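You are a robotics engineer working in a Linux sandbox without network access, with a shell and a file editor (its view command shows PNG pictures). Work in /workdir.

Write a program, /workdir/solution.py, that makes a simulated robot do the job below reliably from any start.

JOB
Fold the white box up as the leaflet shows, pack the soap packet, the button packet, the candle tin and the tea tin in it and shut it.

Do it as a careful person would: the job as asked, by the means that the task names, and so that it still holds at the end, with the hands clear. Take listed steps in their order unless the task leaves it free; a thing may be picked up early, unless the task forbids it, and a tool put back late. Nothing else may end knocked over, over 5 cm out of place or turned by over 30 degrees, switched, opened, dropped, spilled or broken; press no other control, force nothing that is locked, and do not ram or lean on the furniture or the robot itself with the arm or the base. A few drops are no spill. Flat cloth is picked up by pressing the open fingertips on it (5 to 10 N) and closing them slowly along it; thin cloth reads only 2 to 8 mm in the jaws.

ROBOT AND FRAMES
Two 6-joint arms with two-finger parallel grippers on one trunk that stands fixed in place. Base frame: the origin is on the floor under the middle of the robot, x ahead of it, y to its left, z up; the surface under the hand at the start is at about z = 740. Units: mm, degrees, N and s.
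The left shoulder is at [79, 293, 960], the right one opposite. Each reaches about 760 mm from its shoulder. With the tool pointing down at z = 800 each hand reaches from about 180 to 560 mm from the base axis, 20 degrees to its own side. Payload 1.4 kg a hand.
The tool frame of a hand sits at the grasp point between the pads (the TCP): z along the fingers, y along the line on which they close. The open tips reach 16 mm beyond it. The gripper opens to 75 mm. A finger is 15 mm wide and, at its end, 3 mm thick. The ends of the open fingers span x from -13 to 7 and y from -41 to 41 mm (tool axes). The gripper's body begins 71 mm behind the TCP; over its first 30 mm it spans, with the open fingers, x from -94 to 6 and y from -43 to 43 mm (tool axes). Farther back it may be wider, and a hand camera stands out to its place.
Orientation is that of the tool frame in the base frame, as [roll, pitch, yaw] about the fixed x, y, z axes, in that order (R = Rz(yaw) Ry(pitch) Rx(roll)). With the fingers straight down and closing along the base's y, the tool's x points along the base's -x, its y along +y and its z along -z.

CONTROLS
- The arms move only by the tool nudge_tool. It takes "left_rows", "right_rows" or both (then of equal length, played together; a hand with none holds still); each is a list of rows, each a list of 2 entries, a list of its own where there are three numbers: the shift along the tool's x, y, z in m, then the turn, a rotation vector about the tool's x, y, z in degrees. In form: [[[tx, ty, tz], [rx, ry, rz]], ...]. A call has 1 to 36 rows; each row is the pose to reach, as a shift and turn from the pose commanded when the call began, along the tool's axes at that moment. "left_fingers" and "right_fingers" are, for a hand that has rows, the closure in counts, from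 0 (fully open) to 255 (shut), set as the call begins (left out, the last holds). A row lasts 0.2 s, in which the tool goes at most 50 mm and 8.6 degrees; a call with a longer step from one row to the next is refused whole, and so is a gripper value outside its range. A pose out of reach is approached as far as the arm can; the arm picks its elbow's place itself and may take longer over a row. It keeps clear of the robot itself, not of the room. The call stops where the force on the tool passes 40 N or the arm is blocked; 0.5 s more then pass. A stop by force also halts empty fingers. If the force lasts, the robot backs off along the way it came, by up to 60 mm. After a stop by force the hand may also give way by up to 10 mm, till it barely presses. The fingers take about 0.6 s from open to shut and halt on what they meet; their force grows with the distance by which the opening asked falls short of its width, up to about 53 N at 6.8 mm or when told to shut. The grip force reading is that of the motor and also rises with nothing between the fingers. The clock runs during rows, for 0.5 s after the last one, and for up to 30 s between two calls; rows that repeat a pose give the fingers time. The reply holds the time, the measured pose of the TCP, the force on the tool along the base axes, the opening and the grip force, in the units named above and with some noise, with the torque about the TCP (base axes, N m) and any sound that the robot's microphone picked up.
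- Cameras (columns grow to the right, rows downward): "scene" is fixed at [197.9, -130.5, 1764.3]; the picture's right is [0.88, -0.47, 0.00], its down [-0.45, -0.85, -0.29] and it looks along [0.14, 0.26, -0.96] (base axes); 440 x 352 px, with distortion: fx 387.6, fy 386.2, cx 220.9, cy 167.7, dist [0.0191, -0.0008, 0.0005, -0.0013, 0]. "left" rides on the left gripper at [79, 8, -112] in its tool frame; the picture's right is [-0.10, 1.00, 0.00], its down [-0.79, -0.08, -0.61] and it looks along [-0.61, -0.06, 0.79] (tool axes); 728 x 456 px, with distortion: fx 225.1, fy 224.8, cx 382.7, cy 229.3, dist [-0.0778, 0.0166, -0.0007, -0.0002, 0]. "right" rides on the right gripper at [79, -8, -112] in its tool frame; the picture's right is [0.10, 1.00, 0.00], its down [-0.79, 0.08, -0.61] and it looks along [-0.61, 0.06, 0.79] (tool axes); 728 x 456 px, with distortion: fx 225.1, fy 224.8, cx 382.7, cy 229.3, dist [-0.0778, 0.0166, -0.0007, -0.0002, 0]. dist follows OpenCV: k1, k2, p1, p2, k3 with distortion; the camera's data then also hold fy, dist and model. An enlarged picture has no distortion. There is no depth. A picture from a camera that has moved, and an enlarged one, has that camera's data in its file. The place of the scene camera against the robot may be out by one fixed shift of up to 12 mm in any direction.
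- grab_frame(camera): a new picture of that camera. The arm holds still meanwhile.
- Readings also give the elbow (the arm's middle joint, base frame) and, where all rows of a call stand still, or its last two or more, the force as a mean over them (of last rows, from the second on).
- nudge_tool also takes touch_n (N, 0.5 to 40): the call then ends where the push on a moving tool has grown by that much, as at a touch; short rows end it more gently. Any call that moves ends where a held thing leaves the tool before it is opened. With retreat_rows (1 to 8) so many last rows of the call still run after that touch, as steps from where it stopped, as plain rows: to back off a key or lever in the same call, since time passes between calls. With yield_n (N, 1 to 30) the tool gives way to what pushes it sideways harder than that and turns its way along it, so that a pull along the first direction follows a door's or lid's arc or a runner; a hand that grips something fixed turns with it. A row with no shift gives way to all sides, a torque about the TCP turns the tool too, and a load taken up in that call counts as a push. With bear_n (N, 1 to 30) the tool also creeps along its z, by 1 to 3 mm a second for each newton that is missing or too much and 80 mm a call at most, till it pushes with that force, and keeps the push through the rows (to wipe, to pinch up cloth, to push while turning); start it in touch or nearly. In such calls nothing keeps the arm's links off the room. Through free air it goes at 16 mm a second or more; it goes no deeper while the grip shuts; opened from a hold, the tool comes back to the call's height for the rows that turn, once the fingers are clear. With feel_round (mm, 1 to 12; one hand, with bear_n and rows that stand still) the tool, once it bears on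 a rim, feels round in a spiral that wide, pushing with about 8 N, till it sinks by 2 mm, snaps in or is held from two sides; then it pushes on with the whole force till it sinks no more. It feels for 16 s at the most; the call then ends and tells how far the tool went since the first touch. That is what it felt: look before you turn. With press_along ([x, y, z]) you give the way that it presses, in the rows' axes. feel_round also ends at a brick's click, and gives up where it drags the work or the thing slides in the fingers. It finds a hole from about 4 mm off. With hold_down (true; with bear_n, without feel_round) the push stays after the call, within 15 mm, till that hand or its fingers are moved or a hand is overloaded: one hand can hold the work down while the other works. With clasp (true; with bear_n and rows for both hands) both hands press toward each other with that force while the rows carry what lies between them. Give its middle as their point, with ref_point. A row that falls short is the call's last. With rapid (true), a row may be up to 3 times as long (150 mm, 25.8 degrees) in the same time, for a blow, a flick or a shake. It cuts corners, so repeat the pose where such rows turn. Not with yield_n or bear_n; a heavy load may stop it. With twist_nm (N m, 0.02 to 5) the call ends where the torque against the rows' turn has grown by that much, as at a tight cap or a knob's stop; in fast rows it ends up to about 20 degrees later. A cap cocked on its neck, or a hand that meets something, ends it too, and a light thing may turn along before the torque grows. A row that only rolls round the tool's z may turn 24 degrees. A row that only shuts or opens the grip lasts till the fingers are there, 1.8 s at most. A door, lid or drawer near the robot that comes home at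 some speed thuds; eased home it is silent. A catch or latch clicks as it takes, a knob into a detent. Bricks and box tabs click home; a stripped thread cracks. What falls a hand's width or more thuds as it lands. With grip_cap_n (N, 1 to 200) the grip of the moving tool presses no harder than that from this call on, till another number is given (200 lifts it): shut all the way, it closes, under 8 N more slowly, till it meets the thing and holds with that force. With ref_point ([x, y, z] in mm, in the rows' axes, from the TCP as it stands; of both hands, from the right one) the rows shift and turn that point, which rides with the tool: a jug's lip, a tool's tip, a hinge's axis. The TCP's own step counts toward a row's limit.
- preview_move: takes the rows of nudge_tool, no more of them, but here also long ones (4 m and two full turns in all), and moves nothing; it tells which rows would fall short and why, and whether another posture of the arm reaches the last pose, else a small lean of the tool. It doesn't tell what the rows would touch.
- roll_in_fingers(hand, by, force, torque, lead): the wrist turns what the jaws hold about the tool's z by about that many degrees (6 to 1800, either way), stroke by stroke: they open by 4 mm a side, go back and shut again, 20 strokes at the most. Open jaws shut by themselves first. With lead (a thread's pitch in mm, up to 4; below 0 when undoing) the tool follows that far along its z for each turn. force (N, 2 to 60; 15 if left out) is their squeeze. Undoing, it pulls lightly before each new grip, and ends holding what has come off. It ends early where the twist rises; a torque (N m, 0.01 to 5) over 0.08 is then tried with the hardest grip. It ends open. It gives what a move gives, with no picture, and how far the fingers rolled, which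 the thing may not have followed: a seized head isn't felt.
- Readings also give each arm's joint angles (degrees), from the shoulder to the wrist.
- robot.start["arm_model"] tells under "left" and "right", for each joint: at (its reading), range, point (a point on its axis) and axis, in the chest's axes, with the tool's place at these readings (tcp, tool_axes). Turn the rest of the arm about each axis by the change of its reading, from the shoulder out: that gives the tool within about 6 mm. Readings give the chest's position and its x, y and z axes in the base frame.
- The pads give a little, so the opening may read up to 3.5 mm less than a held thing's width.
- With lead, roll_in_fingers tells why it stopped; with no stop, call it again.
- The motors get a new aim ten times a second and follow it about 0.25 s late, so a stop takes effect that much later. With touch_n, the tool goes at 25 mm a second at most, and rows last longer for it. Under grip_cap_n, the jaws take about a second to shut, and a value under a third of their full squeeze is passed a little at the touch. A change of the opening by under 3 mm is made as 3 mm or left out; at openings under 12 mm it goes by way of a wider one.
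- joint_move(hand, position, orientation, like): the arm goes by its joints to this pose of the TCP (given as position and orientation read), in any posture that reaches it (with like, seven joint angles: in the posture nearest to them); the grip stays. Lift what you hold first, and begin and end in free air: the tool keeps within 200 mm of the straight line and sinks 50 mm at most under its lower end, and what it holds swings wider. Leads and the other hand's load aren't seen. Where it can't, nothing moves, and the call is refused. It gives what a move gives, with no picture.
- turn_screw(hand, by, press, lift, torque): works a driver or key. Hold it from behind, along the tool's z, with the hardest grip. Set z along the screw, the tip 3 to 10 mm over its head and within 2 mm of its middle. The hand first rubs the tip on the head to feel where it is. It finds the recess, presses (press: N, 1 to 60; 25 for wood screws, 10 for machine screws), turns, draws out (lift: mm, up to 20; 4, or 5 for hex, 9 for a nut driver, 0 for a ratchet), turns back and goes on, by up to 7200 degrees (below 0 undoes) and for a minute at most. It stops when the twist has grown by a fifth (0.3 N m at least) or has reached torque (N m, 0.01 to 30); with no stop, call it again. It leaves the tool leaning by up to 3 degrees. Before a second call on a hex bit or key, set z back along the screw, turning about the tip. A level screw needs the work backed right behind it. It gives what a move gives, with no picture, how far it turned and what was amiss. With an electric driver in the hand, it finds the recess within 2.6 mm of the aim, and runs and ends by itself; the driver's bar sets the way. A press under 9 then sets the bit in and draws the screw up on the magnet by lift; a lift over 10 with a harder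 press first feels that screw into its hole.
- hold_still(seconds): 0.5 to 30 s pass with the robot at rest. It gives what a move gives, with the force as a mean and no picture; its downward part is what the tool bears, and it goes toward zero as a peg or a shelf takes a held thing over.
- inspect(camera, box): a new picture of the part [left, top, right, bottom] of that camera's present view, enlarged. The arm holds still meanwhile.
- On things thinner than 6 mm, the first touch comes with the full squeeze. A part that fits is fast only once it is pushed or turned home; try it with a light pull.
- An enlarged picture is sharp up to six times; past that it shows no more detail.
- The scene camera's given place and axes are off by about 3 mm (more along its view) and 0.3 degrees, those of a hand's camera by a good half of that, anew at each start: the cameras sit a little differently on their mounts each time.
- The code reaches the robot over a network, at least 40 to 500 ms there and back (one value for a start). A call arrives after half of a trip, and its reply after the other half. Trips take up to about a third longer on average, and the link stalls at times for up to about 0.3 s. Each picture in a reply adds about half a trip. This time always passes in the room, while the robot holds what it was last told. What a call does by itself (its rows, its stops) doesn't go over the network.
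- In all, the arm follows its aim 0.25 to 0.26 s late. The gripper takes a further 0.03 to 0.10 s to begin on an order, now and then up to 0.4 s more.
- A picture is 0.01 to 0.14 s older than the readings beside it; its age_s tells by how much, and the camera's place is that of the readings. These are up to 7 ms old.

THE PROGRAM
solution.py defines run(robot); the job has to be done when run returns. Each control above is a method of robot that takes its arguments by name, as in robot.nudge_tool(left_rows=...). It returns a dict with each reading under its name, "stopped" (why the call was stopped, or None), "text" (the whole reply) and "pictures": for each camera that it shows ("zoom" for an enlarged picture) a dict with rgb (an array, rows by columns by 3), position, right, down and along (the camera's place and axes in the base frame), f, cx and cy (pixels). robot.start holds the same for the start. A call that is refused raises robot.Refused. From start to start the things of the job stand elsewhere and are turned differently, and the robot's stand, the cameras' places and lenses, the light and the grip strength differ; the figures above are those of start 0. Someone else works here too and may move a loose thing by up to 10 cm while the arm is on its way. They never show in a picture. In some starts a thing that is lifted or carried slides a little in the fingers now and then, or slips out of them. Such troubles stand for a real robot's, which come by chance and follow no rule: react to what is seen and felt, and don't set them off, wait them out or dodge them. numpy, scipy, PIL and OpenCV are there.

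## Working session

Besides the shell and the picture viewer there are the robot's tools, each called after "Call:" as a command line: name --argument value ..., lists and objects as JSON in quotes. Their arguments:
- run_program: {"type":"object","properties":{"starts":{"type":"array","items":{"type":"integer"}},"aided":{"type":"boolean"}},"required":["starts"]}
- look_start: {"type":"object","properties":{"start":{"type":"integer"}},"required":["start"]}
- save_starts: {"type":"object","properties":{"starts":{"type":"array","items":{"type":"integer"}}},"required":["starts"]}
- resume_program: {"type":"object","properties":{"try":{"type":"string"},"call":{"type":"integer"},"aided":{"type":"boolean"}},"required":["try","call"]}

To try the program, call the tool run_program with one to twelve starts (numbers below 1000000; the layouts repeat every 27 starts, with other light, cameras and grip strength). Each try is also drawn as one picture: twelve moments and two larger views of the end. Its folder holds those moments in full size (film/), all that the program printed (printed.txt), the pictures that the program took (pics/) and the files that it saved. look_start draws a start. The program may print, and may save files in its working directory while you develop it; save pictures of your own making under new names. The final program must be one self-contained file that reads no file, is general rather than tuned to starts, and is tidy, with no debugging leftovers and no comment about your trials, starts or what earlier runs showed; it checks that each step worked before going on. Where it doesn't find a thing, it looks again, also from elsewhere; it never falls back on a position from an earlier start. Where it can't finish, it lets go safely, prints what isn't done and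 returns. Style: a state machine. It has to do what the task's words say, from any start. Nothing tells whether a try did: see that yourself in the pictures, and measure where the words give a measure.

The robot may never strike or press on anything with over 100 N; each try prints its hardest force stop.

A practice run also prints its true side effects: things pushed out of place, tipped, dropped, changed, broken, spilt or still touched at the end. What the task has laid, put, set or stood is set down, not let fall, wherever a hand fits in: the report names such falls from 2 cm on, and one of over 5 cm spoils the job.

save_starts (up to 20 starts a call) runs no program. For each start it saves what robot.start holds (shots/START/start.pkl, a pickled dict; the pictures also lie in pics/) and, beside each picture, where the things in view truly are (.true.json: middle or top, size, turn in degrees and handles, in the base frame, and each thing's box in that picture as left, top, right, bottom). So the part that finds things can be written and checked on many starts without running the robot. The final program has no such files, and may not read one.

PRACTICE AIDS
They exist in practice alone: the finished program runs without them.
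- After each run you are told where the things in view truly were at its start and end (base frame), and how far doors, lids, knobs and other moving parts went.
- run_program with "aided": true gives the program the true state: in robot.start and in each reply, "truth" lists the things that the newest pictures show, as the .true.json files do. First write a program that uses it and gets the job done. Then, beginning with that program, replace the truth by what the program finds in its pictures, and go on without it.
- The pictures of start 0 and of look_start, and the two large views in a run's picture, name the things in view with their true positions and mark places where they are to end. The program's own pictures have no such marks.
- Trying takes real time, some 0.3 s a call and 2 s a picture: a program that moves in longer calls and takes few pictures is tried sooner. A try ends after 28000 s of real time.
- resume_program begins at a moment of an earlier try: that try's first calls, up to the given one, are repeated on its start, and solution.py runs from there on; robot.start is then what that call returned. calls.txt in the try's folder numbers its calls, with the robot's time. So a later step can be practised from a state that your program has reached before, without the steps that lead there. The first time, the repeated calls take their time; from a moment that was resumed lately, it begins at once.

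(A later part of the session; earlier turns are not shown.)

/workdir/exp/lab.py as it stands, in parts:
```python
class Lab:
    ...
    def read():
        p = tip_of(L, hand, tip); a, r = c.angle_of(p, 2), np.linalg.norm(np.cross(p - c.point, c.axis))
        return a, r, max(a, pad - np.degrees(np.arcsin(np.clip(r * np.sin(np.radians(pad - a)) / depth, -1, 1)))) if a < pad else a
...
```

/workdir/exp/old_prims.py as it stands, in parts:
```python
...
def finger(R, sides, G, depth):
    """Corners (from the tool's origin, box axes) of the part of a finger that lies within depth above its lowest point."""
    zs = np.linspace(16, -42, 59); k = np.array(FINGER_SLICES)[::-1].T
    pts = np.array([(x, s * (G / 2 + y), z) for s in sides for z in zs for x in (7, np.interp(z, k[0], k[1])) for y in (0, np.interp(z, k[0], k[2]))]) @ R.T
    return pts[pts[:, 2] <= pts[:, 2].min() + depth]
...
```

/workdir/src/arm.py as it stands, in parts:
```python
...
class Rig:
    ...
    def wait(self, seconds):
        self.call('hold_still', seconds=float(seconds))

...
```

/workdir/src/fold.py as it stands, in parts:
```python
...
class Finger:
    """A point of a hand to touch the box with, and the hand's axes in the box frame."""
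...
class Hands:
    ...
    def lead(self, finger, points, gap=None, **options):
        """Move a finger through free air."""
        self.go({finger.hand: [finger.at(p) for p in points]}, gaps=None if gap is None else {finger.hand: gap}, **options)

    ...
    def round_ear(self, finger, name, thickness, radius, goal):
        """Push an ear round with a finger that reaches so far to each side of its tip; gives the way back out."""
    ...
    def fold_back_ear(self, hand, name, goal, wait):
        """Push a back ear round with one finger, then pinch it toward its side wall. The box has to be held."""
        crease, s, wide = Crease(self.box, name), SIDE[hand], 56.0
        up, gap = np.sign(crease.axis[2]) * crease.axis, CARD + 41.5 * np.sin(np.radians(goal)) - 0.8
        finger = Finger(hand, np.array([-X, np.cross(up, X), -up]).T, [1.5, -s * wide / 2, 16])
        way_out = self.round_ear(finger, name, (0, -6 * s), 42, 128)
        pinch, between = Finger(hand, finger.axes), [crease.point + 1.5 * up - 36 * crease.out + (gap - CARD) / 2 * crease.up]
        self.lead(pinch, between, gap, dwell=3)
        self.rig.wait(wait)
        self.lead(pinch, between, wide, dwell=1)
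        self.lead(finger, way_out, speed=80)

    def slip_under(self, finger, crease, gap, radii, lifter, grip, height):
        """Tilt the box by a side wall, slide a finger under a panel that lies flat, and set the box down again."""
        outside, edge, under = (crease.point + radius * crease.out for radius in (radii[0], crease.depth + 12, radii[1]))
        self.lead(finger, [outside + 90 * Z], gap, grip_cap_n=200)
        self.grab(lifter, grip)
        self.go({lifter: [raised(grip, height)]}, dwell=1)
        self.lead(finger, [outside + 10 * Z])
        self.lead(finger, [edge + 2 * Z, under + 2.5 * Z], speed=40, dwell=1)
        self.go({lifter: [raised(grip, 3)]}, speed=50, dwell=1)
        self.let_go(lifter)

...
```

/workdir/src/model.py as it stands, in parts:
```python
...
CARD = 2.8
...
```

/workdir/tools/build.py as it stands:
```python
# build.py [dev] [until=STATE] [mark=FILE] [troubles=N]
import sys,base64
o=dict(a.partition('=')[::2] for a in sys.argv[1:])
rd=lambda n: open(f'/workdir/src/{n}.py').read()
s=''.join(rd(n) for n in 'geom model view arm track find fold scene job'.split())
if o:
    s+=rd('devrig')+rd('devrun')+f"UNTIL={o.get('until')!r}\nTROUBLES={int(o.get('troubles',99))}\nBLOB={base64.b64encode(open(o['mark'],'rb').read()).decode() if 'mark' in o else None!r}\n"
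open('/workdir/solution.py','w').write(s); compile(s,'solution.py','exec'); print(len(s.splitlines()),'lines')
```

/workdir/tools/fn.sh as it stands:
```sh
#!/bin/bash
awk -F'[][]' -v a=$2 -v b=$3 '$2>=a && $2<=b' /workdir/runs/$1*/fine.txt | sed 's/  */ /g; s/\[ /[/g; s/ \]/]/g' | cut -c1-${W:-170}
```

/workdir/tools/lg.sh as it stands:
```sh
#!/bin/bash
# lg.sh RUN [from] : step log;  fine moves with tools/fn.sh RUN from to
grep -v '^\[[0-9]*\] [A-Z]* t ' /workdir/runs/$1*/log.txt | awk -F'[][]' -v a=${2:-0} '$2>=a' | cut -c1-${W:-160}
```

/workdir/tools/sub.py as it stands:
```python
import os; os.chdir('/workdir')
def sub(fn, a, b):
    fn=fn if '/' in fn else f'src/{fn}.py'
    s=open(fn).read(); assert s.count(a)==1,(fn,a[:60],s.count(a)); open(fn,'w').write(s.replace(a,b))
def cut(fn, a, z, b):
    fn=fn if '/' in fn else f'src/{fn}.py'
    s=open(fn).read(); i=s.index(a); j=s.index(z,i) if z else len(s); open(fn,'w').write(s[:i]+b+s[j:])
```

Call:
run_program --starts '[63,67,77,33,38,48]' --aided true

```text
start 63: the program ran to its end; ended at 1085 s after 1110 calls; force stops 0; side effects: none; picture: runs/068_start63/film.png
truly, at the start (base frame, mm): white box middle [286.0, 113.0, 741.0], turned -100.0 degrees; soap packet middle [359.0, 326.0, 749.0], turned -176.0 degrees; white box inside top [288.0, 113.0, 743.0], turned -100.0 degrees; button packet middle [276.0, -123.0, 749.0], turned 72.0 degrees; candle tin middle [302.0, 478.0, 750.0], turned 74.0 degrees; tea tin middle [374.0, -90.0, 750.0], turned -106.0 degrees; white box left side middle [307.0, 231.0, 741.0], turned to 0.0 degrees (shut 90.0, open 0.0); white box right side middle [265.0, -5.0, 741.0], turned to 0.0 degrees (shut 90.0, open 0.0); white box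 left front ear middle [213.0, 248.0, 741.0], turned to -0.0 degrees (shut 90.0, open 0.0); white box right back ear middle [356.0, -21.0, 741.0], turned to 0.0 degrees (shut 90.0, open 0.0); white box left back ear middle [398.0, 215.0, 741.0], turned to 0.0 degrees (shut 90.0, open 0.0); white box right front ear middle [172.0, 11.0, 741.0], turned to -0.0 degrees (shut 90.0, open 0.0); white box back wall middle [378.0, 97.0, 741.0], turned to -0.0 degrees (shut 90.0, open 0.0); white box front wall middle [195.0, 129.0, 741.0], turned to -0.0 degrees (shut 90.0, open 0.0); white box wall top middle [168.0, 134.0, 741.0], turned to -0.0 degrees (shut 90.0, open 0.0); white box right lid wing middle [448.0, -27.0, 741.0], turned to 0.0 degrees (shut 90.0, open 0.0)
truly, at the end (base frame, mm): white box inside top [319.0, -60.0, 743.0], turned -1.0 degrees; white box wall top middle [318.0, -128.0, 789.0], turned to 89.6 degrees (shut 90.0, open 0.0); orange t-shirt middle [381.0, -431.0, 766.0], its own corners (two of the hem, then the upper outer ends) [[401.0, -431.0, 741.0], [345.0, -393.0, 741.0], [310.0, -369.0, 745.0], [472.0, -469.0, 741.0]], the middle of its top edge [332.0, -327.0, 741.0], 24% lying open; white box front wall middle [318.0, -131.0, 765.0], turned to 89.4 degrees (shut 90.0, open 0.0); white box inner wall middle [318.0, -124.0, 765.0], turned to 89.5 degrees (shut 90.0, open 0.0); white box lid flap middle [318.0, -119.0, 770.0], turned to 87.0 degrees (shut 90.0, open 0.0); white box left front ear middle [250.0, -126.0, 765.0], turned to 89.6 degrees (shut 90.0, open 0.0); white box lid middle [319.0, -55.0, 789.0], turned to 92.6 degrees (shut 90.0, open 0.0); white box right lid wing middle [410.0, -59.0, 771.0], turned to 93.0 degrees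 (shut 90.0, open 0.0); white box right side middle [416.0, -64.0, 765.0], turned to 89.6 degrees (shut 90.0, open 0.0); white box left lid wing middle [228.0, -56.0, 771.0], turned to 93.4 degrees (shut 90.0, open 0.0); white box left side middle [222.0, -60.0, 765.0], turned to 89.2 degrees (shut 90.0, open 0.0); white box back wall middle [321.0, 9.0, 765.0], turned to 87.3 degrees (shut 90.0, open 0.0); white box left back ear middle [250.0, 6.0, 765.0], turned to 89.4 degrees (shut 90.0, open 0.0); white box leaflet middle [699.0, 66.0, 873.0], turned -97.0 degrees
truly, parts that move: white box left side turns from 90 (shut) to 0 (open) degrees: 0 at the start, 0 to 135 on the way, 89.2 at the end; white box right side turns from 90 (shut) to 0 (open) degrees: 0 at the start, 0 to 134.9 on the way, 89.6 at the end; white box left front ear turns from 90 (shut) to 0 (open) degrees: -0 at the start, -1.5 to 145.2 on the way, 89.6 at the end; white box right back ear turns from 90 (shut) to 0 (open) degrees: 0 at the start, -1.3 to 161.3 on the way, 89.4 at the end; white box left back ear turns from 90 (shut) to 0 (open) degrees: 0 at the start, -1.5 to 158.2 on the way, 89.4 at the end; white box right front ear turns from 90 (shut) to 0 (open) degrees: -0 at the start, -1.3 to 145.9 on the way, 89.6 at the end; white box back wall turns from 90 (shut) to 0 (open) degrees: -0 at the start, -0.7 to 90.6 on the way, 87.3 at the end; white box front wall turns from 90 (shut) to 0 (open) degrees: -0 at the start, -0 to 95.3 on the way, 89.4 at the end
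The box is folded, packed and shut.

start 67: the program ran to its end; ended at 1548 s after 1177 calls; force stops 0; side effects: none; picture: runs/068_start67/film.png
truly, at the start (base frame, mm): white box middle [315.0, 58.0, 741.0], turned -97.0 degrees; soap packet middle [317.0, 259.0, 749.0], turned -173.0 degrees; white box inside top [317.0, 58.0, 743.0], turned -97.0 degrees; button packet middle [367.0, -141.0, 749.0], turned 151.0 degrees; candle tin middle [369.0, 386.0, 750.0], turned 140.0 degrees; tea tin middle [243.0, -160.0, 750.0], turned 132.0 degrees; white box left side middle [330.0, 178.0, 741.0], turned to 0.0 degrees (shut 90.0, open 0.0); white box left front ear middle [236.0, 189.0, 741.0], turned to -0.0 degrees (shut 90.0, open 0.0); white box left back ear middle [422.0, 166.0, 741.0], turned to 0.0 degrees (shut 90.0, open 0.0); white box right side middle [300.0, -61.0, 741.0], turned to 0.0 degrees (shut 90.0, open 0.0); white box right front ear middle [206.0, -49.0, 741.0], turned to -0.0 degrees (shut 90.0, open 0.0); white box right back ear middle [391.0, -72.0, 741.0], turned to 0.0 degrees (shut 90.0, open 0.0); white box front wall middle [223.0, 70.0, 741.0], turned to -0.0 degrees (shut 90.0, open 0.0); white box back wall middle [407.0, 47.0, 741.0], turned to -0.0 degrees (shut 90.0, open 0.0); white box wall top middle [196.0, 73.0, 741.0], turned to -0.0 degrees (shut 90.0, open 0.0); white box left lid wing middle [511.0, 144.0, 741.0], turned to 0.0 degrees (shut 90.0, open 0.0)
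truly, at the end (base frame, mm): white box inside top [323.0, -60.0, 743.0], turned -1.0 degrees; white box wall top middle [321.0, -128.0, 789.0], turned to 88.1 degrees (shut 90.0, open 0.0); white box front wall middle [321.0, -131.0, 765.0], turned to 89.4 degrees (shut 90.0, open 0.0); white box inner wall middle [321.0, -124.0, 766.0], turned to 91.0 degrees (shut 90.0, open 0.0); white box lid flap middle [321.0, -120.0, 770.0], turned to 87.0 degrees (shut 90.0, open 0.0); white box left front ear middle [253.0, -126.0, 765.0], turned to 89.6 degrees (shut 90.0, open 0.0); orange t-shirt middle [382.0, -481.0, 766.0], its own corners (two of the hem, then the upper outer ends) [[401.0, -481.0, 741.0], [345.0, -442.0, 741.0], [310.0, -419.0, 745.0], [472.0, -519.0, 741.0]], the middle of its top edge [332.0, -377.0, 741.0], 24% lying open; white box lid middle [323.0, -55.0, 789.0], turned to 92.6 degrees (shut 90.0, open 0.0); white box right side middle [419.0, -64.0, 765.0], turned to 89.6 degrees (shut 90.0, open 0.0); white box left lid wing middle [232.0, -56.0, 771.0], turned to 94.2 degrees (shut 90.0, open 0.0); white box left side middle [226.0, -60.0, 765.0], turned to 89.2 degrees (shut 90.0, open 0.0); white box back wall middle [324.0, 8.0, 765.0], turned to 87.3 degrees (shut 90.0, open 0.0); white box left back ear middle [254.0, 6.0, 765.0], turned to 89.4 degrees (shut 90.0, open 0.0)
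truly, parts that move: white box left side turns from 90 (shut) to 0 (open) degrees: 0 at the start, 0 to 135 on the way, 89.2 at the end; white box left front ear turns from 90 (shut) to 0 (open) degrees: -0 at the start, -1.4 to 143.3 on the way, 89.6 at the end; white box left back ear turns from 90 (shut) to 0 (open) degrees: 0 at the start, -1.4 to 159.1 on the way, 89.4 at the end; white box right side turns from 90 (shut) to 0 (open) degrees: 0 at the start, 0 to 134.5 on the way, 89.6 at the end; white box right front ear turns from 90 (shut) to 0 (open) degrees: -0 at the start, -0.7 to 146.6 on the way, 89.6 at the end; white box right back ear turns from 90 (shut) to 0 (open) degrees: 0 at the start, -0.7 to 161.5 on the way, 89.4 at the end; white box front wall turns from 90 (shut) to 0 (open) degrees: -0 at the start, -0 to 95.6 on the way, 89.4 at the end; white box back wall turns from 90 (shut) to 0 (open) degrees: -0 at the start, -0.7 to 90.5 on the way, 87.3 at the end
The box is folded, packed and shut.

start 77: the program ran to its end; ended at 1186 s after 1174 calls; force stops 0; side effects: none; picture: runs/068_start77/film.png
truly, at the start (base frame, mm): white box middle [431.0, -16.0, 741.0], turned -70.0 degrees; soap packet middle [328.0, 165.0, 749.0], turned 167.0 degrees; white box inside top [433.0, -16.0, 743.0], turned -70.0 degrees; button packet middle [389.0, -288.0, 749.0], turned 86.0 degrees; candle tin middle [412.0, 185.0, 750.0], turned -94.0 degrees; tea tin middle [581.0, -221.0, 750.0], turned -29.0 degrees; white box left front ear middle [301.0, 65.0, 741.0], turned to -0.0 degrees (shut 90.0, open 0.0); white box right front ear middle [382.0, -161.0, 741.0], turned to -0.0 degrees (shut 90.0, open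 0.0); white box left side middle [391.0, 97.0, 741.0], turned to 0.0 degrees (shut 90.0, open 0.0); white box right side middle [471.0, -129.0, 741.0], turned to 0.0 degrees (shut 90.0, open 0.0); white box inner wall middle [293.0, -65.0, 741.0], turned to -0.0 degrees (shut 90.0, open 0.0); white box wall top middle [318.0, -56.0, 741.0], turned to -0.0 degrees (shut 90.0, open 0.0); white box front wall middle [344.0, -47.0, 741.0], turned to -0.0 degrees (shut 90.0, open 0.0); white box left back ear middle [478.0, 128.0, 741.0], turned to 0.0 degrees (shut 90.0, open 0.0); white box back wall middle [519.0, 15.0, 741.0], turned to -0.0 degrees (shut 90.0, open 0.0); white box right back ear middle [558.0, -98.0, 741.0], turned to 0.0 degrees (shut 90.0, open 0.0)
truly, at the end (base frame, mm): white box middle [335.0, -63.0, 741.0], turned -1.0 degrees; white box inside top [335.0, -62.0, 743.0], turned -1.0 degrees; white box wall top middle [334.0, -129.0, 789.0], turned to 87.5 degrees (shut 90.0, open 0.0); white box front wall middle [334.0, -133.0, 765.0], turned to 89.4 degrees (shut 90.0, open 0.0); white box inner wall middle [334.0, -125.0, 766.0], turned to 91.7 degrees (shut 90.0, open 0.0); white box lid flap middle [334.0, -121.0, 770.0], turned to 87.1 degrees (shut 90.0, open 0.0); white box left front ear middle [266.0, -128.0, 765.0], turned to 89.6 degrees (shut 90.0, open 0.0); white box lid middle [335.0, -56.0, 789.0], turned to 92.5 degrees (shut 90.0, open 0.0); white box left lid wing middle [244.0, -57.0, 771.0], turned to 91.9 degrees (shut 90.0, open 0.0); white box left side middle [238.0, -61.0, 765.0], turned to 89.2 degrees (shut 90.0, open 0.0); white box right side middle [432.0, -65.0, 765.0], turned to 89.3 degrees (shut 90.0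, open 0.0); white box back wall middle [336.0, 7.0, 765.0], turned to 87.3 degrees (shut 90.0, open 0.0); white box left back ear middle [266.0, 4.0, 765.0], turned to 89.4 degrees (shut 90.0, open 0.0); orange t-shirt middle [531.0, -581.0, 766.0], its own corners (two of the hem, then the upper outer ends) [[551.0, -581.0, 741.0], [495.0, -543.0, 741.0], [460.0, -519.0, 745.0], [622.0, -619.0, 741.0]], the middle of its top edge [482.0, -477.0, 741.0], 24% lying open
truly, parts that move: white box left front ear turns from 90 (shut) to 0 (open) degrees: -0 at the start, -2.1 to 146.9 on the way, 89.6 at the end; white box right front ear turns from 90 (shut) to 0 (open) degrees: -0 at the start, -1.4 to 143.7 on the way, 89.6 at the end; white box left side turns from 90 (shut) to 0 (open) degrees: 0 at the start, 0 to 135.4 on the way, 89.2 at the end; white box right side turns from 90 (shut) to 0 (open) degrees: 0 at the start, 0 to 135 on the way, 89.3 at the end; white box inner wall turns from 90 (shut) to 0 (open) degrees: -0 at the start, -0 to 109.6 on the way, 91.7 at the end; white box wall top turns from 90 (shut) to 0 (open) degrees: -0 at the start, -0 to 97.4 on the way, 87.5 at the end; white box front wall turns from 90 (shut) to 0 (open) degrees: -0 at the start, -0 to 94.1 on the way, 89.4 at the end; white box left back ear turns from 90 (shut) to 0 (open) degrees: 0 at the start, -2.1 to 160.3 on the way, 89.4 at the end
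The box is folded, packed and shut.

start 33: the program ran to its end; ended at 1126 s after 1100 calls; force stops 0; side effects: none; picture: runs/068_start33/film.png
truly, at the start (base frame, mm): white box middle [385.0, 74.0, 741.0], turned -113.0 degrees; soap packet middle [387.0, 349.0, 749.0], turned -26.0 degrees; white box inside top [387.0, 74.0, 743.0], turned -113.0 degrees; button packet middle [339.0, -121.0, 749.0], turned -52.0 degrees; candle tin middle [476.0, 296.0, 750.0], turned 173.0 degrees; tea tin middle [439.0, -197.0, 750.0], turned -168.0 degrees; white box right front ear middle [251.0, 1.0, 741.0], turned to -0.0 degrees (shut 90.0, open 0.0); white box right side middle [338.0, -36.0, 741.0], turned to 0.0 degrees (shut 90.0, open 0.0); white box left front ear middle [345.0, 222.0, 741.0], turned to -0.0 degrees (shut 90.0, open 0.0); white box wall top middle [275.0, 121.0, 741.0], turned to -0.0 degrees (shut 90.0, open 0.0); white box inner wall middle [251.0, 132.0, 741.0], turned to -0.0 degrees (shut 90.0, open 0.0); white box right back ear middle [423.0, -72.0, 741.0], turned to 0.0 degrees (shut 90.0, open 0.0); white box left side middle [432.0, 185.0, 741.0], turned to 0.0 degrees (shut 90.0, open 0.0); white box front wall middle [300.0, 111.0, 741.0], turned to -0.0 degrees (shut 90.0, open 0.0); white box left back ear middle [517.0, 148.0, 741.0], turned to 0.0 degrees (shut 90.0, open 0.0); white box back wall middle [471.0, 38.0, 741.0], turned to -0.0 degrees (shut 90.0, open 0.0)
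truly, at the end (base frame, mm): white box middle [331.0, -62.0, 741.0], turned -1.0 degrees; white box inside top [331.0, -60.0, 743.0], turned -1.0 degrees; white box wall top middle [329.0, -128.0, 789.0], turned to 89.4 degrees (shut 90.0, open 0.0); white box front wall middle [329.0, -131.0, 765.0], turned to 89.4 degrees (shut 90.0, open 0.0); white box inner wall middle [329.0, -124.0, 765.0], turned to 89.7 degrees (shut 90.0, open 0.0); white box lid flap middle [329.0, -119.0, 770.0], turned to 87.0 degrees (shut 90.0, open 0.0); white box left front ear middle [262.0, -126.0, 765.0], turned to 89.6 degrees (shut 90.0, open 0.0); white box lid middle [331.0, -55.0, 789.0], turned to 92.6 degrees (shut 90.0, open 0.0); orange t-shirt middle [482.0, -481.0, 766.0], its own corners (two of the hem, then the upper outer ends) [[501.0, -481.0, 741.0], [445.0, -442.0, 741.0], [410.0, -419.0, 745.0], [572.0, -519.0, 741.0]], the middle of its top edge [432.0, -377.0, 741.0], 24% lying open; white box right side middle [427.0, -64.0, 765.0], turned to 89.7 degrees (shut 90.0, open 0.0); white box left lid wing middle [239.0, -55.0, 771.0], turned to 91.3 degrees (shut 90.0, open 0.0); white box left side middle [234.0, -59.0, 765.0], turned to 89.2 degrees (shut 90.0, open 0.0); white box back wall middle [333.0, 8.0, 765.0], turned to 87.3 degrees (shut 90.0, open 0.0); white box left back ear middle [262.0, 6.0, 765.0], turned to 89.4 degrees (shut 90.0, open 0.0)
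truly, parts that move: white box right front ear turns from 90 (shut) to 0 (open) degrees: -0 at the start, -0.8 to 148.5 on the way, 89.6 at the end; white box right side turns from 90 (shut) to 0 (open) degrees: 0 at the start, 0 to 134.6 on the way, 89.7 at the end; white box left front ear turns from 90 (shut) to 0 (open) degrees: -0 at the start, -1.4 to 144.1 on the way, 89.6 at the end; white box wall top turns from 90 (shut) to 0 (open) degrees: -0 at the start, -0 to 97.5 on the way, 89.4 at the end; white box inner wall turns from 90 (shut) to 0 (open) degrees: -0 at the start, -0 to 109.8 on the way, 89.7 at the end; white box right back ear turns from 90 (shut) to 0 (open) degrees: 0 at the start, -0.8 to 162.3 on the way, 89.4 at the end; white box left side turns from 90 (shut) to 0 (open) degrees: 0 at the start, 0 to 134.9 on the way, 89.2 at the end; white box front wall turns from 90 (shut) to 0 (open) degrees: -0 at the start, -0 to 95.7 on the way, 89.4 at the end
The box is folded, packed and shut.

start 38: the program ran to its end; ended at 421 s after 459 calls; force stops 0; side effects: flat box left side is still touched; flat box left back ear is still touched; picture: runs/068_start38/film.png
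truly, at the start (base frame, mm): white box middle [354.0, 82.0, 741.0], turned -94.0 degrees; soap packet middle [357.0, 322.0, 749.0], turned -113.0 degrees; white box inside top [356.0, 82.0, 743.0], turned -94.0 degrees; button packet middle [339.0, -147.0, 749.0], turned -120.0 degrees; candle tin middle [482.0, 325.0, 750.0], turned -21.0 degrees; tea tin middle [267.0, -274.0, 750.0], turned 163.0 degrees; white box right front ear middle [252.0, -32.0, 741.0], turned to -0.0 degrees (shut 90.0, open 0.0); white box right side middle [346.0, -38.0, 741.0], turned to 0.0 degrees (shut 90.0, open 0.0); white box left front ear middle [267.0, 208.0, 741.0], turned to -0.0 degrees (shut 90.0, open 0.0); white box left side middle [362.0, 202.0, 741.0], turned to 0.0 degrees (shut 90.0, open 0.0); white box front wall middle [262.0, 88.0, 741.0], turned to -0.0 degrees (shut 90.0, open 0.0); white box wall top middle [235.0, 89.0, 741.0], turned to -0.0 degrees (shut 90.0, open 0.0); white box inner wall middle [208.0, 91.0, 741.0], turned to -0.0 degrees (shut 90.0, open 0.0); white box right back ear middle [438.0, -44.0, 741.0], turned to 0.0 degrees (shut 90.0, open 0.0); white box left back ear middle [454.0, 195.0, 741.0], turned to 0.0 degrees (shut 90.0, open 0.0); white box back wall middle [447.0, 76.0, 741.0], turned to -0.0 degrees (shut 90.0, open 0.0)
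truly, at the end (base frame, mm): white box middle [426.0, 89.0, 890.0], turned -19.0 degrees; soap packet middle [358.0, 344.0, 749.0], turned 180.0 degrees; white box inside top [426.0, 91.0, 890.0], turned -19.0 degrees; button packet middle [442.0, -242.0, 749.0], turned 179.0 degrees; candle tin middle [490.0, 349.0, 750.0], turned -4.0 degrees; tea tin middle [274.0, -315.0, 750.0], turned 159.0 degrees; white box left back ear middle [346.0, 164.0, 895.0], turned to 172.0 degrees (shut 90.0, open 0.0); white box left side middle [334.0, 134.0, 917.0], turned to 74.4 degrees (shut 90.0, open 0.0); white box back wall middle [446.0, 163.0, 839.0], turned to 3.2 degrees (shut 90.0, open 0.0); white box left front ear middle [312.0, 58.0, 970.0], turned to -1.4 degrees (shut 90.0, open 0.0); white box left lid wing middle [365.0, 274.0, 803.0], turned to 0.0 degrees (shut 90.0, open 0.0); white box inner wall middle [394.0, -26.0, 975.0], turned to 1.3 degrees (shut 90.0, open 0.0); white box wall top middle [399.0, -5.0, 959.0], turned to 1.3 degrees (shut 90.0, open 0.0); white box front wall middle [405.0, 16.0, 943.0], turned to 0.7 degrees (shut 90.0, open 0.0); white box lid middle [468.0, 237.0, 796.0], turned to 2.8 degrees (shut 90.0, open 0.0); white box right side middle [527.0, 69.0, 901.0], turned to 78.5 degrees (shut 90.0, open 0.0)
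truly, parts that move: white box right front ear turns from 90 (shut) to 0 (open) degrees: -0 at the start, -1.6 to -0 on the way, -1.1 at the end; white box right side turns from 90 (shut) to 0 (open) degrees: 0 at the start, 0 to 135.1 on the way, 78.5 at the end; white box left front ear turns from 90 (shut) to 0 (open) degrees: -0 at the start, -1.4 to -0 on the way, -1.4 at the end; white box left side turns from 90 (shut) to 0 (open) degrees: 0 at the start, 0 to 134.9 on the way, 74.4 at the end; white box front wall turns from 90 (shut) to 0 (open) degrees: -0 at the start, -1 to 2.3 on the way, 0.7 at the end; white box wall top turns from 90 (shut) to 0 (open) degrees: -0 at the start, -1.3 to 8.6 on the way, 1.3 at the end; white box inner wall turns from 90 (shut) to 0 (open) degrees: -0 at the start, -1.4 to 7.5 on the way, 1.3 at the end; white box right back ear turns from 90 (shut) to 0 (open) degrees: 0 at the start, -1.5 to 0.1 on the way, -1.4 at the end
Trouble while trying to fold the ears in: the box is not as expected
Trouble while trying to fold the ears in: the box is not as expected
Trouble while trying to fold the ears in: the box is not as expected
Trouble while trying to fold the ears in: the box is not as expected
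Trouble while trying to fold the ears in: the box is not as expected
Trouble while trying to fold the ears in: the box is not as expected
Trouble while trying to fold the ears in: the box is not as expected
Trouble while trying to fold the ears in: the box is not as expected
Trouble while trying to fold the ears in: the box is not as expected
Not done: fold the ears in; fold the front wall and roll the inner wall in; press the tabs home; fold the lid's wings; fold the lid's flap; raise the lid; pack the things; shut the box

start 48: the program ran to its end; ended at 1214 s after 1174 calls; force stops 0; side effects: none; picture: runs/068_start48/film.png
truly, at the start (base frame, mm): white box middle [425.0, 83.0, 741.0], turned -96.0 degrees; soap packet middle [514.0, 372.0, 749.0], turned 163.0 degrees; white box inside top [426.0, 83.0, 743.0], turned -96.0 degrees; button packet middle [319.0, -167.0, 749.0], turned 169.0 degrees; candle tin middle [324.0, 272.0, 750.0], turned -165.0 degrees; tea tin middle [491.0, -163.0, 750.0], turned -113.0 degrees; white box right front ear middle [317.0, -26.0, 741.0], turned to -0.0 degrees (shut 90.0, open 0.0); white box left front ear middle [343.0, 213.0, 741.0], turned to -0.0 degrees (shut 90.0, open 0.0); white box inner wall middle [279.0, 99.0, 741.0], turned to -0.0 degrees (shut 90.0, open 0.0); white box wall top middle [306.0, 96.0, 741.0], turned to -0.0 degrees (shut 90.0, open 0.0); white box front wall middle [332.0, 93.0, 741.0], turned to -0.0 degrees (shut 90.0, open 0.0); white box left side middle [437.0, 203.0, 741.0], turned to 0.0 degrees (shut 90.0, open 0.0); white box right side middle [412.0, -36.0, 741.0], turned to 0.0 degrees (shut 90.0, open 0.0); white box left back ear middle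 [529.0, 192.0, 741.0], turned to 0.0 degrees (shut 90.0, open 0.0); white box right back ear middle [503.0, -46.0, 741.0], turned to 0.0 degrees (shut 90.0, open 0.0); white box back wall middle [517.0, 73.0, 741.0], turned to -0.0 degrees (shut 90.0, open 0.0)
truly, at the end (base frame, mm): white box inside top [317.0, -63.0, 743.0], turned -2.0 degrees; white box wall top middle [315.0, -131.0, 789.0], turned to 89.4 degrees (shut 90.0, open 0.0); white box front wall middle [315.0, -134.0, 765.0], turned to 89.4 degrees (shut 90.0, open 0.0); white box inner wall middle [315.0, -127.0, 765.0], turned to 89.8 degrees (shut 90.0, open 0.0); white box lid flap middle [315.0, -122.0, 770.0], turned to 87.0 degrees (shut 90.0, open 0.0); white box left front ear middle [247.0, -128.0, 765.0], turned to 89.6 degrees (shut 90.0, open 0.0); orange t-shirt middle [482.0, -431.0, 766.0], its own corners (two of the hem, then the upper outer ends) [[501.0, -431.0, 741.0], [445.0, -392.0, 741.0], [410.0, -369.0, 745.0], [572.0, -469.0, 741.0]], the middle of its top edge [432.0, -327.0, 741.0], 24% lying open; white box lid middle [317.0, -57.0, 789.0], turned to 92.6 degrees (shut 90.0, open 0.0); white box right side middle [414.0, -67.0, 765.0], turned to 89.5 degrees (shut 90.0, open 0.0); white box left lid wing middle [226.0, -58.0, 771.0], turned to 91.6 degrees (shut 90.0, open 0.0); white box left side middle [220.0, -62.0, 765.0], turned to 89.2 degrees (shut 90.0, open 0.0); white box back wall middle [319.0, 6.0, 765.0], turned to 87.3 degrees (shut 90.0, open 0.0); white box left back ear middle [249.0, 4.0, 765.0], turned to 89.4 degrees (shut 90.0, open 0.0)
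truly, parts that move: white box right front ear turns from 90 (shut) to 0 (open) degrees: -0 at the start, -1.7 to 144.1 on the way, 89.6 at the end; white box left front ear turns from 90 (shut) to 0 (open) degrees: -0 at the start, -1.5 to 145.7 on the way, 89.6 at the end; white box inner wall turns from 90 (shut) to 0 (open) degrees: -0 at the start, -0 to 109.9 on the way, 89.8 at the end; white box wall top turns from 90 (shut) to 0 (open) degrees: -0 at the start, -0 to 97.6 on the way, 89.4 at the end; white box front wall turns from 90 (shut) to 0 (open) degrees: -0 at the start, -0 to 98.2 on the way, 89.4 at the end; white box left side turns from 90 (shut) to 0 (open) degrees: 0 at the start, 0 to 135 on the way, 89.2 at the end; white box right side turns from 90 (shut) to 0 (open) degrees: 0 at the start, 0 to 135.2 on the way, 89.5 at the end; white box left back ear turns from 90 (shut) to 0 (open) degrees: 0 at the start, -1.4 to 158.5 on the way, 89.4 at the end
The box is folded, packed and shut.
```

```bash
cd /workdir; tools/lg.sh 068_start38 | grep -n "" | sed -n '/fold right right side/,$p' | head -8 | cut -c1-160; n=$(grep -m1 "fold_back_ear" runs/068_start38/log.txt | sed 's/\[\([0-9]*\).*/\1/'); tools/fn.sh 068_start38 $((n-22)) $((n+4)) | cut -c1-130; n=$(grep -m1 "fold_back_ear" runs/068_start48/log.txt | sed 's/\[\([0-9]*\).*/\1/'); tools/fn.sh 068_start48 $((n-14)) $((n+1)) | cut -c1-130
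```

```text
25:[282]   fold right right side  (328,12,-1) RS=80
26:[288]     look 0.95 (325,12,-1) err(-3,0,0) RS=79/80
27:[292]     look 0.93 (325,12,-1) err(-3,-0,0) 
28:[313]   fold_back_ear left left back ear  (339,24,-2,z751 t6) back=2 LBE=93 LS=67
29:[319]     look 0.03 (303,26,4) err(-92,2,-50) LS=78/56 LBE=24/159 RS=105/79
30:[319]     lookF 0.08 (279,52,-8) err(-116,28,-62) LS=81/56 LBE=9/159 RS=105/79
31:[323]     look 0.08 (340,21,6) err(-55,-6,-61) LS=84/49 LBE=6/172 RS=81
32:[323]     lookF 0.04 (341,8,-18) err(-54,-19,-85) LS=88/49 LBE=15/172 RS=105
[300] roun (328, 12, -1) | l [17.6 106.5 154.2] F [0. 0.7 1.6] g56 
[302] go (328, 12, -1) | l [107.1 158.2 68.] F [-0.2 0.2 -0.4] g56 
[304] go (328, 12, -1) | l [111.4 152.4 18.8] F [-0.2 -0.1 -0.8] g56 
[306] go (328, 12, -1) LBE=144 | l [32.7 72.1 28.4] F [-0.3 0.6 0.5] g56 
[308] go (328, 12, -1) LBE=159 LS=76 | l [31.1 95. 25.1] F [0.1 -0. 0.8] g19 
[311] go (328, 12, -1) LBE=139 | l [30.4 94. 25.8] F [-0.1 0.3 0.9] g56 
[313] go (339, 24, -2) LBE=93 LS=67 front=1 back=2 | l [81.2 92.3 51.7] F [1.8 5.6 10.] g56 
[320] roun (333, -3, -1) | l [20. 106.5 155.1] F [-0.1 0.3 0.9] g56 
[322] go (333, -3, -1) | l [95.5 159.8 67.1] F [-0.1 0.3 -0.4] g56 
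[324] go (333, -3, -1) | l [100. 153.8 19.1] F [-0.2 0. -1.1] g56 
[326] go (333, -3, -1) LBE=143 LS=79 | l [34.7 73.4 28.] F [-0.5 0.3 0.3] g56 
[328] go (333, -3, -1) LBE=158 LS=76 | l [32.3 95.7 25.1] F [0. -0.1 0.6] g19 
[331] go (333, -3, -1) LBE=138 | l [31.8 95.3 24.9] F [0. 0. 0.8] g56 
[333] go (333, -3, -1) LBE=92 LS=74 | l [94. 107.8 71.1] F [0.2 0.2 1.5] g56 
```

```bash
cd /workdir; python3 - <<'E'
exec(open('tools/sub.py').read())
cut('fold',"        way_out = self.round_ear(","    def slip_under(","""        self.round_ear(finger, name, (0, -6 * s), 42, 128)
        pinch, wall = Finger(hand, finger.axes), crease.point + 1.5 * up - 36 * crease.out
        self.lead(pinch, [wall + (gap - CARD) / 2 * crease.up], gap, dwell=3)
        self.rig.wait(wait)
        # Wide open, the fingers leave the ear room to swing back between them.
        self.lead(pinch, [wall + 21 * crease.up], 75, speed=30, dwell=2)
        self.lead(pinch, [wall + 21 * crease.up + 50 * up], speed=80)

""")
E
python3 tools/dry.py 0:150 2>&1 | tail; python3 tools/build.py dev
```

```text
0:150 E0 82.0 755s 3 [1, 1, 1, 1]
     ears/fold_front_ear/round_ear hands 18
     shut/shut hands 3
2081 lines
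```

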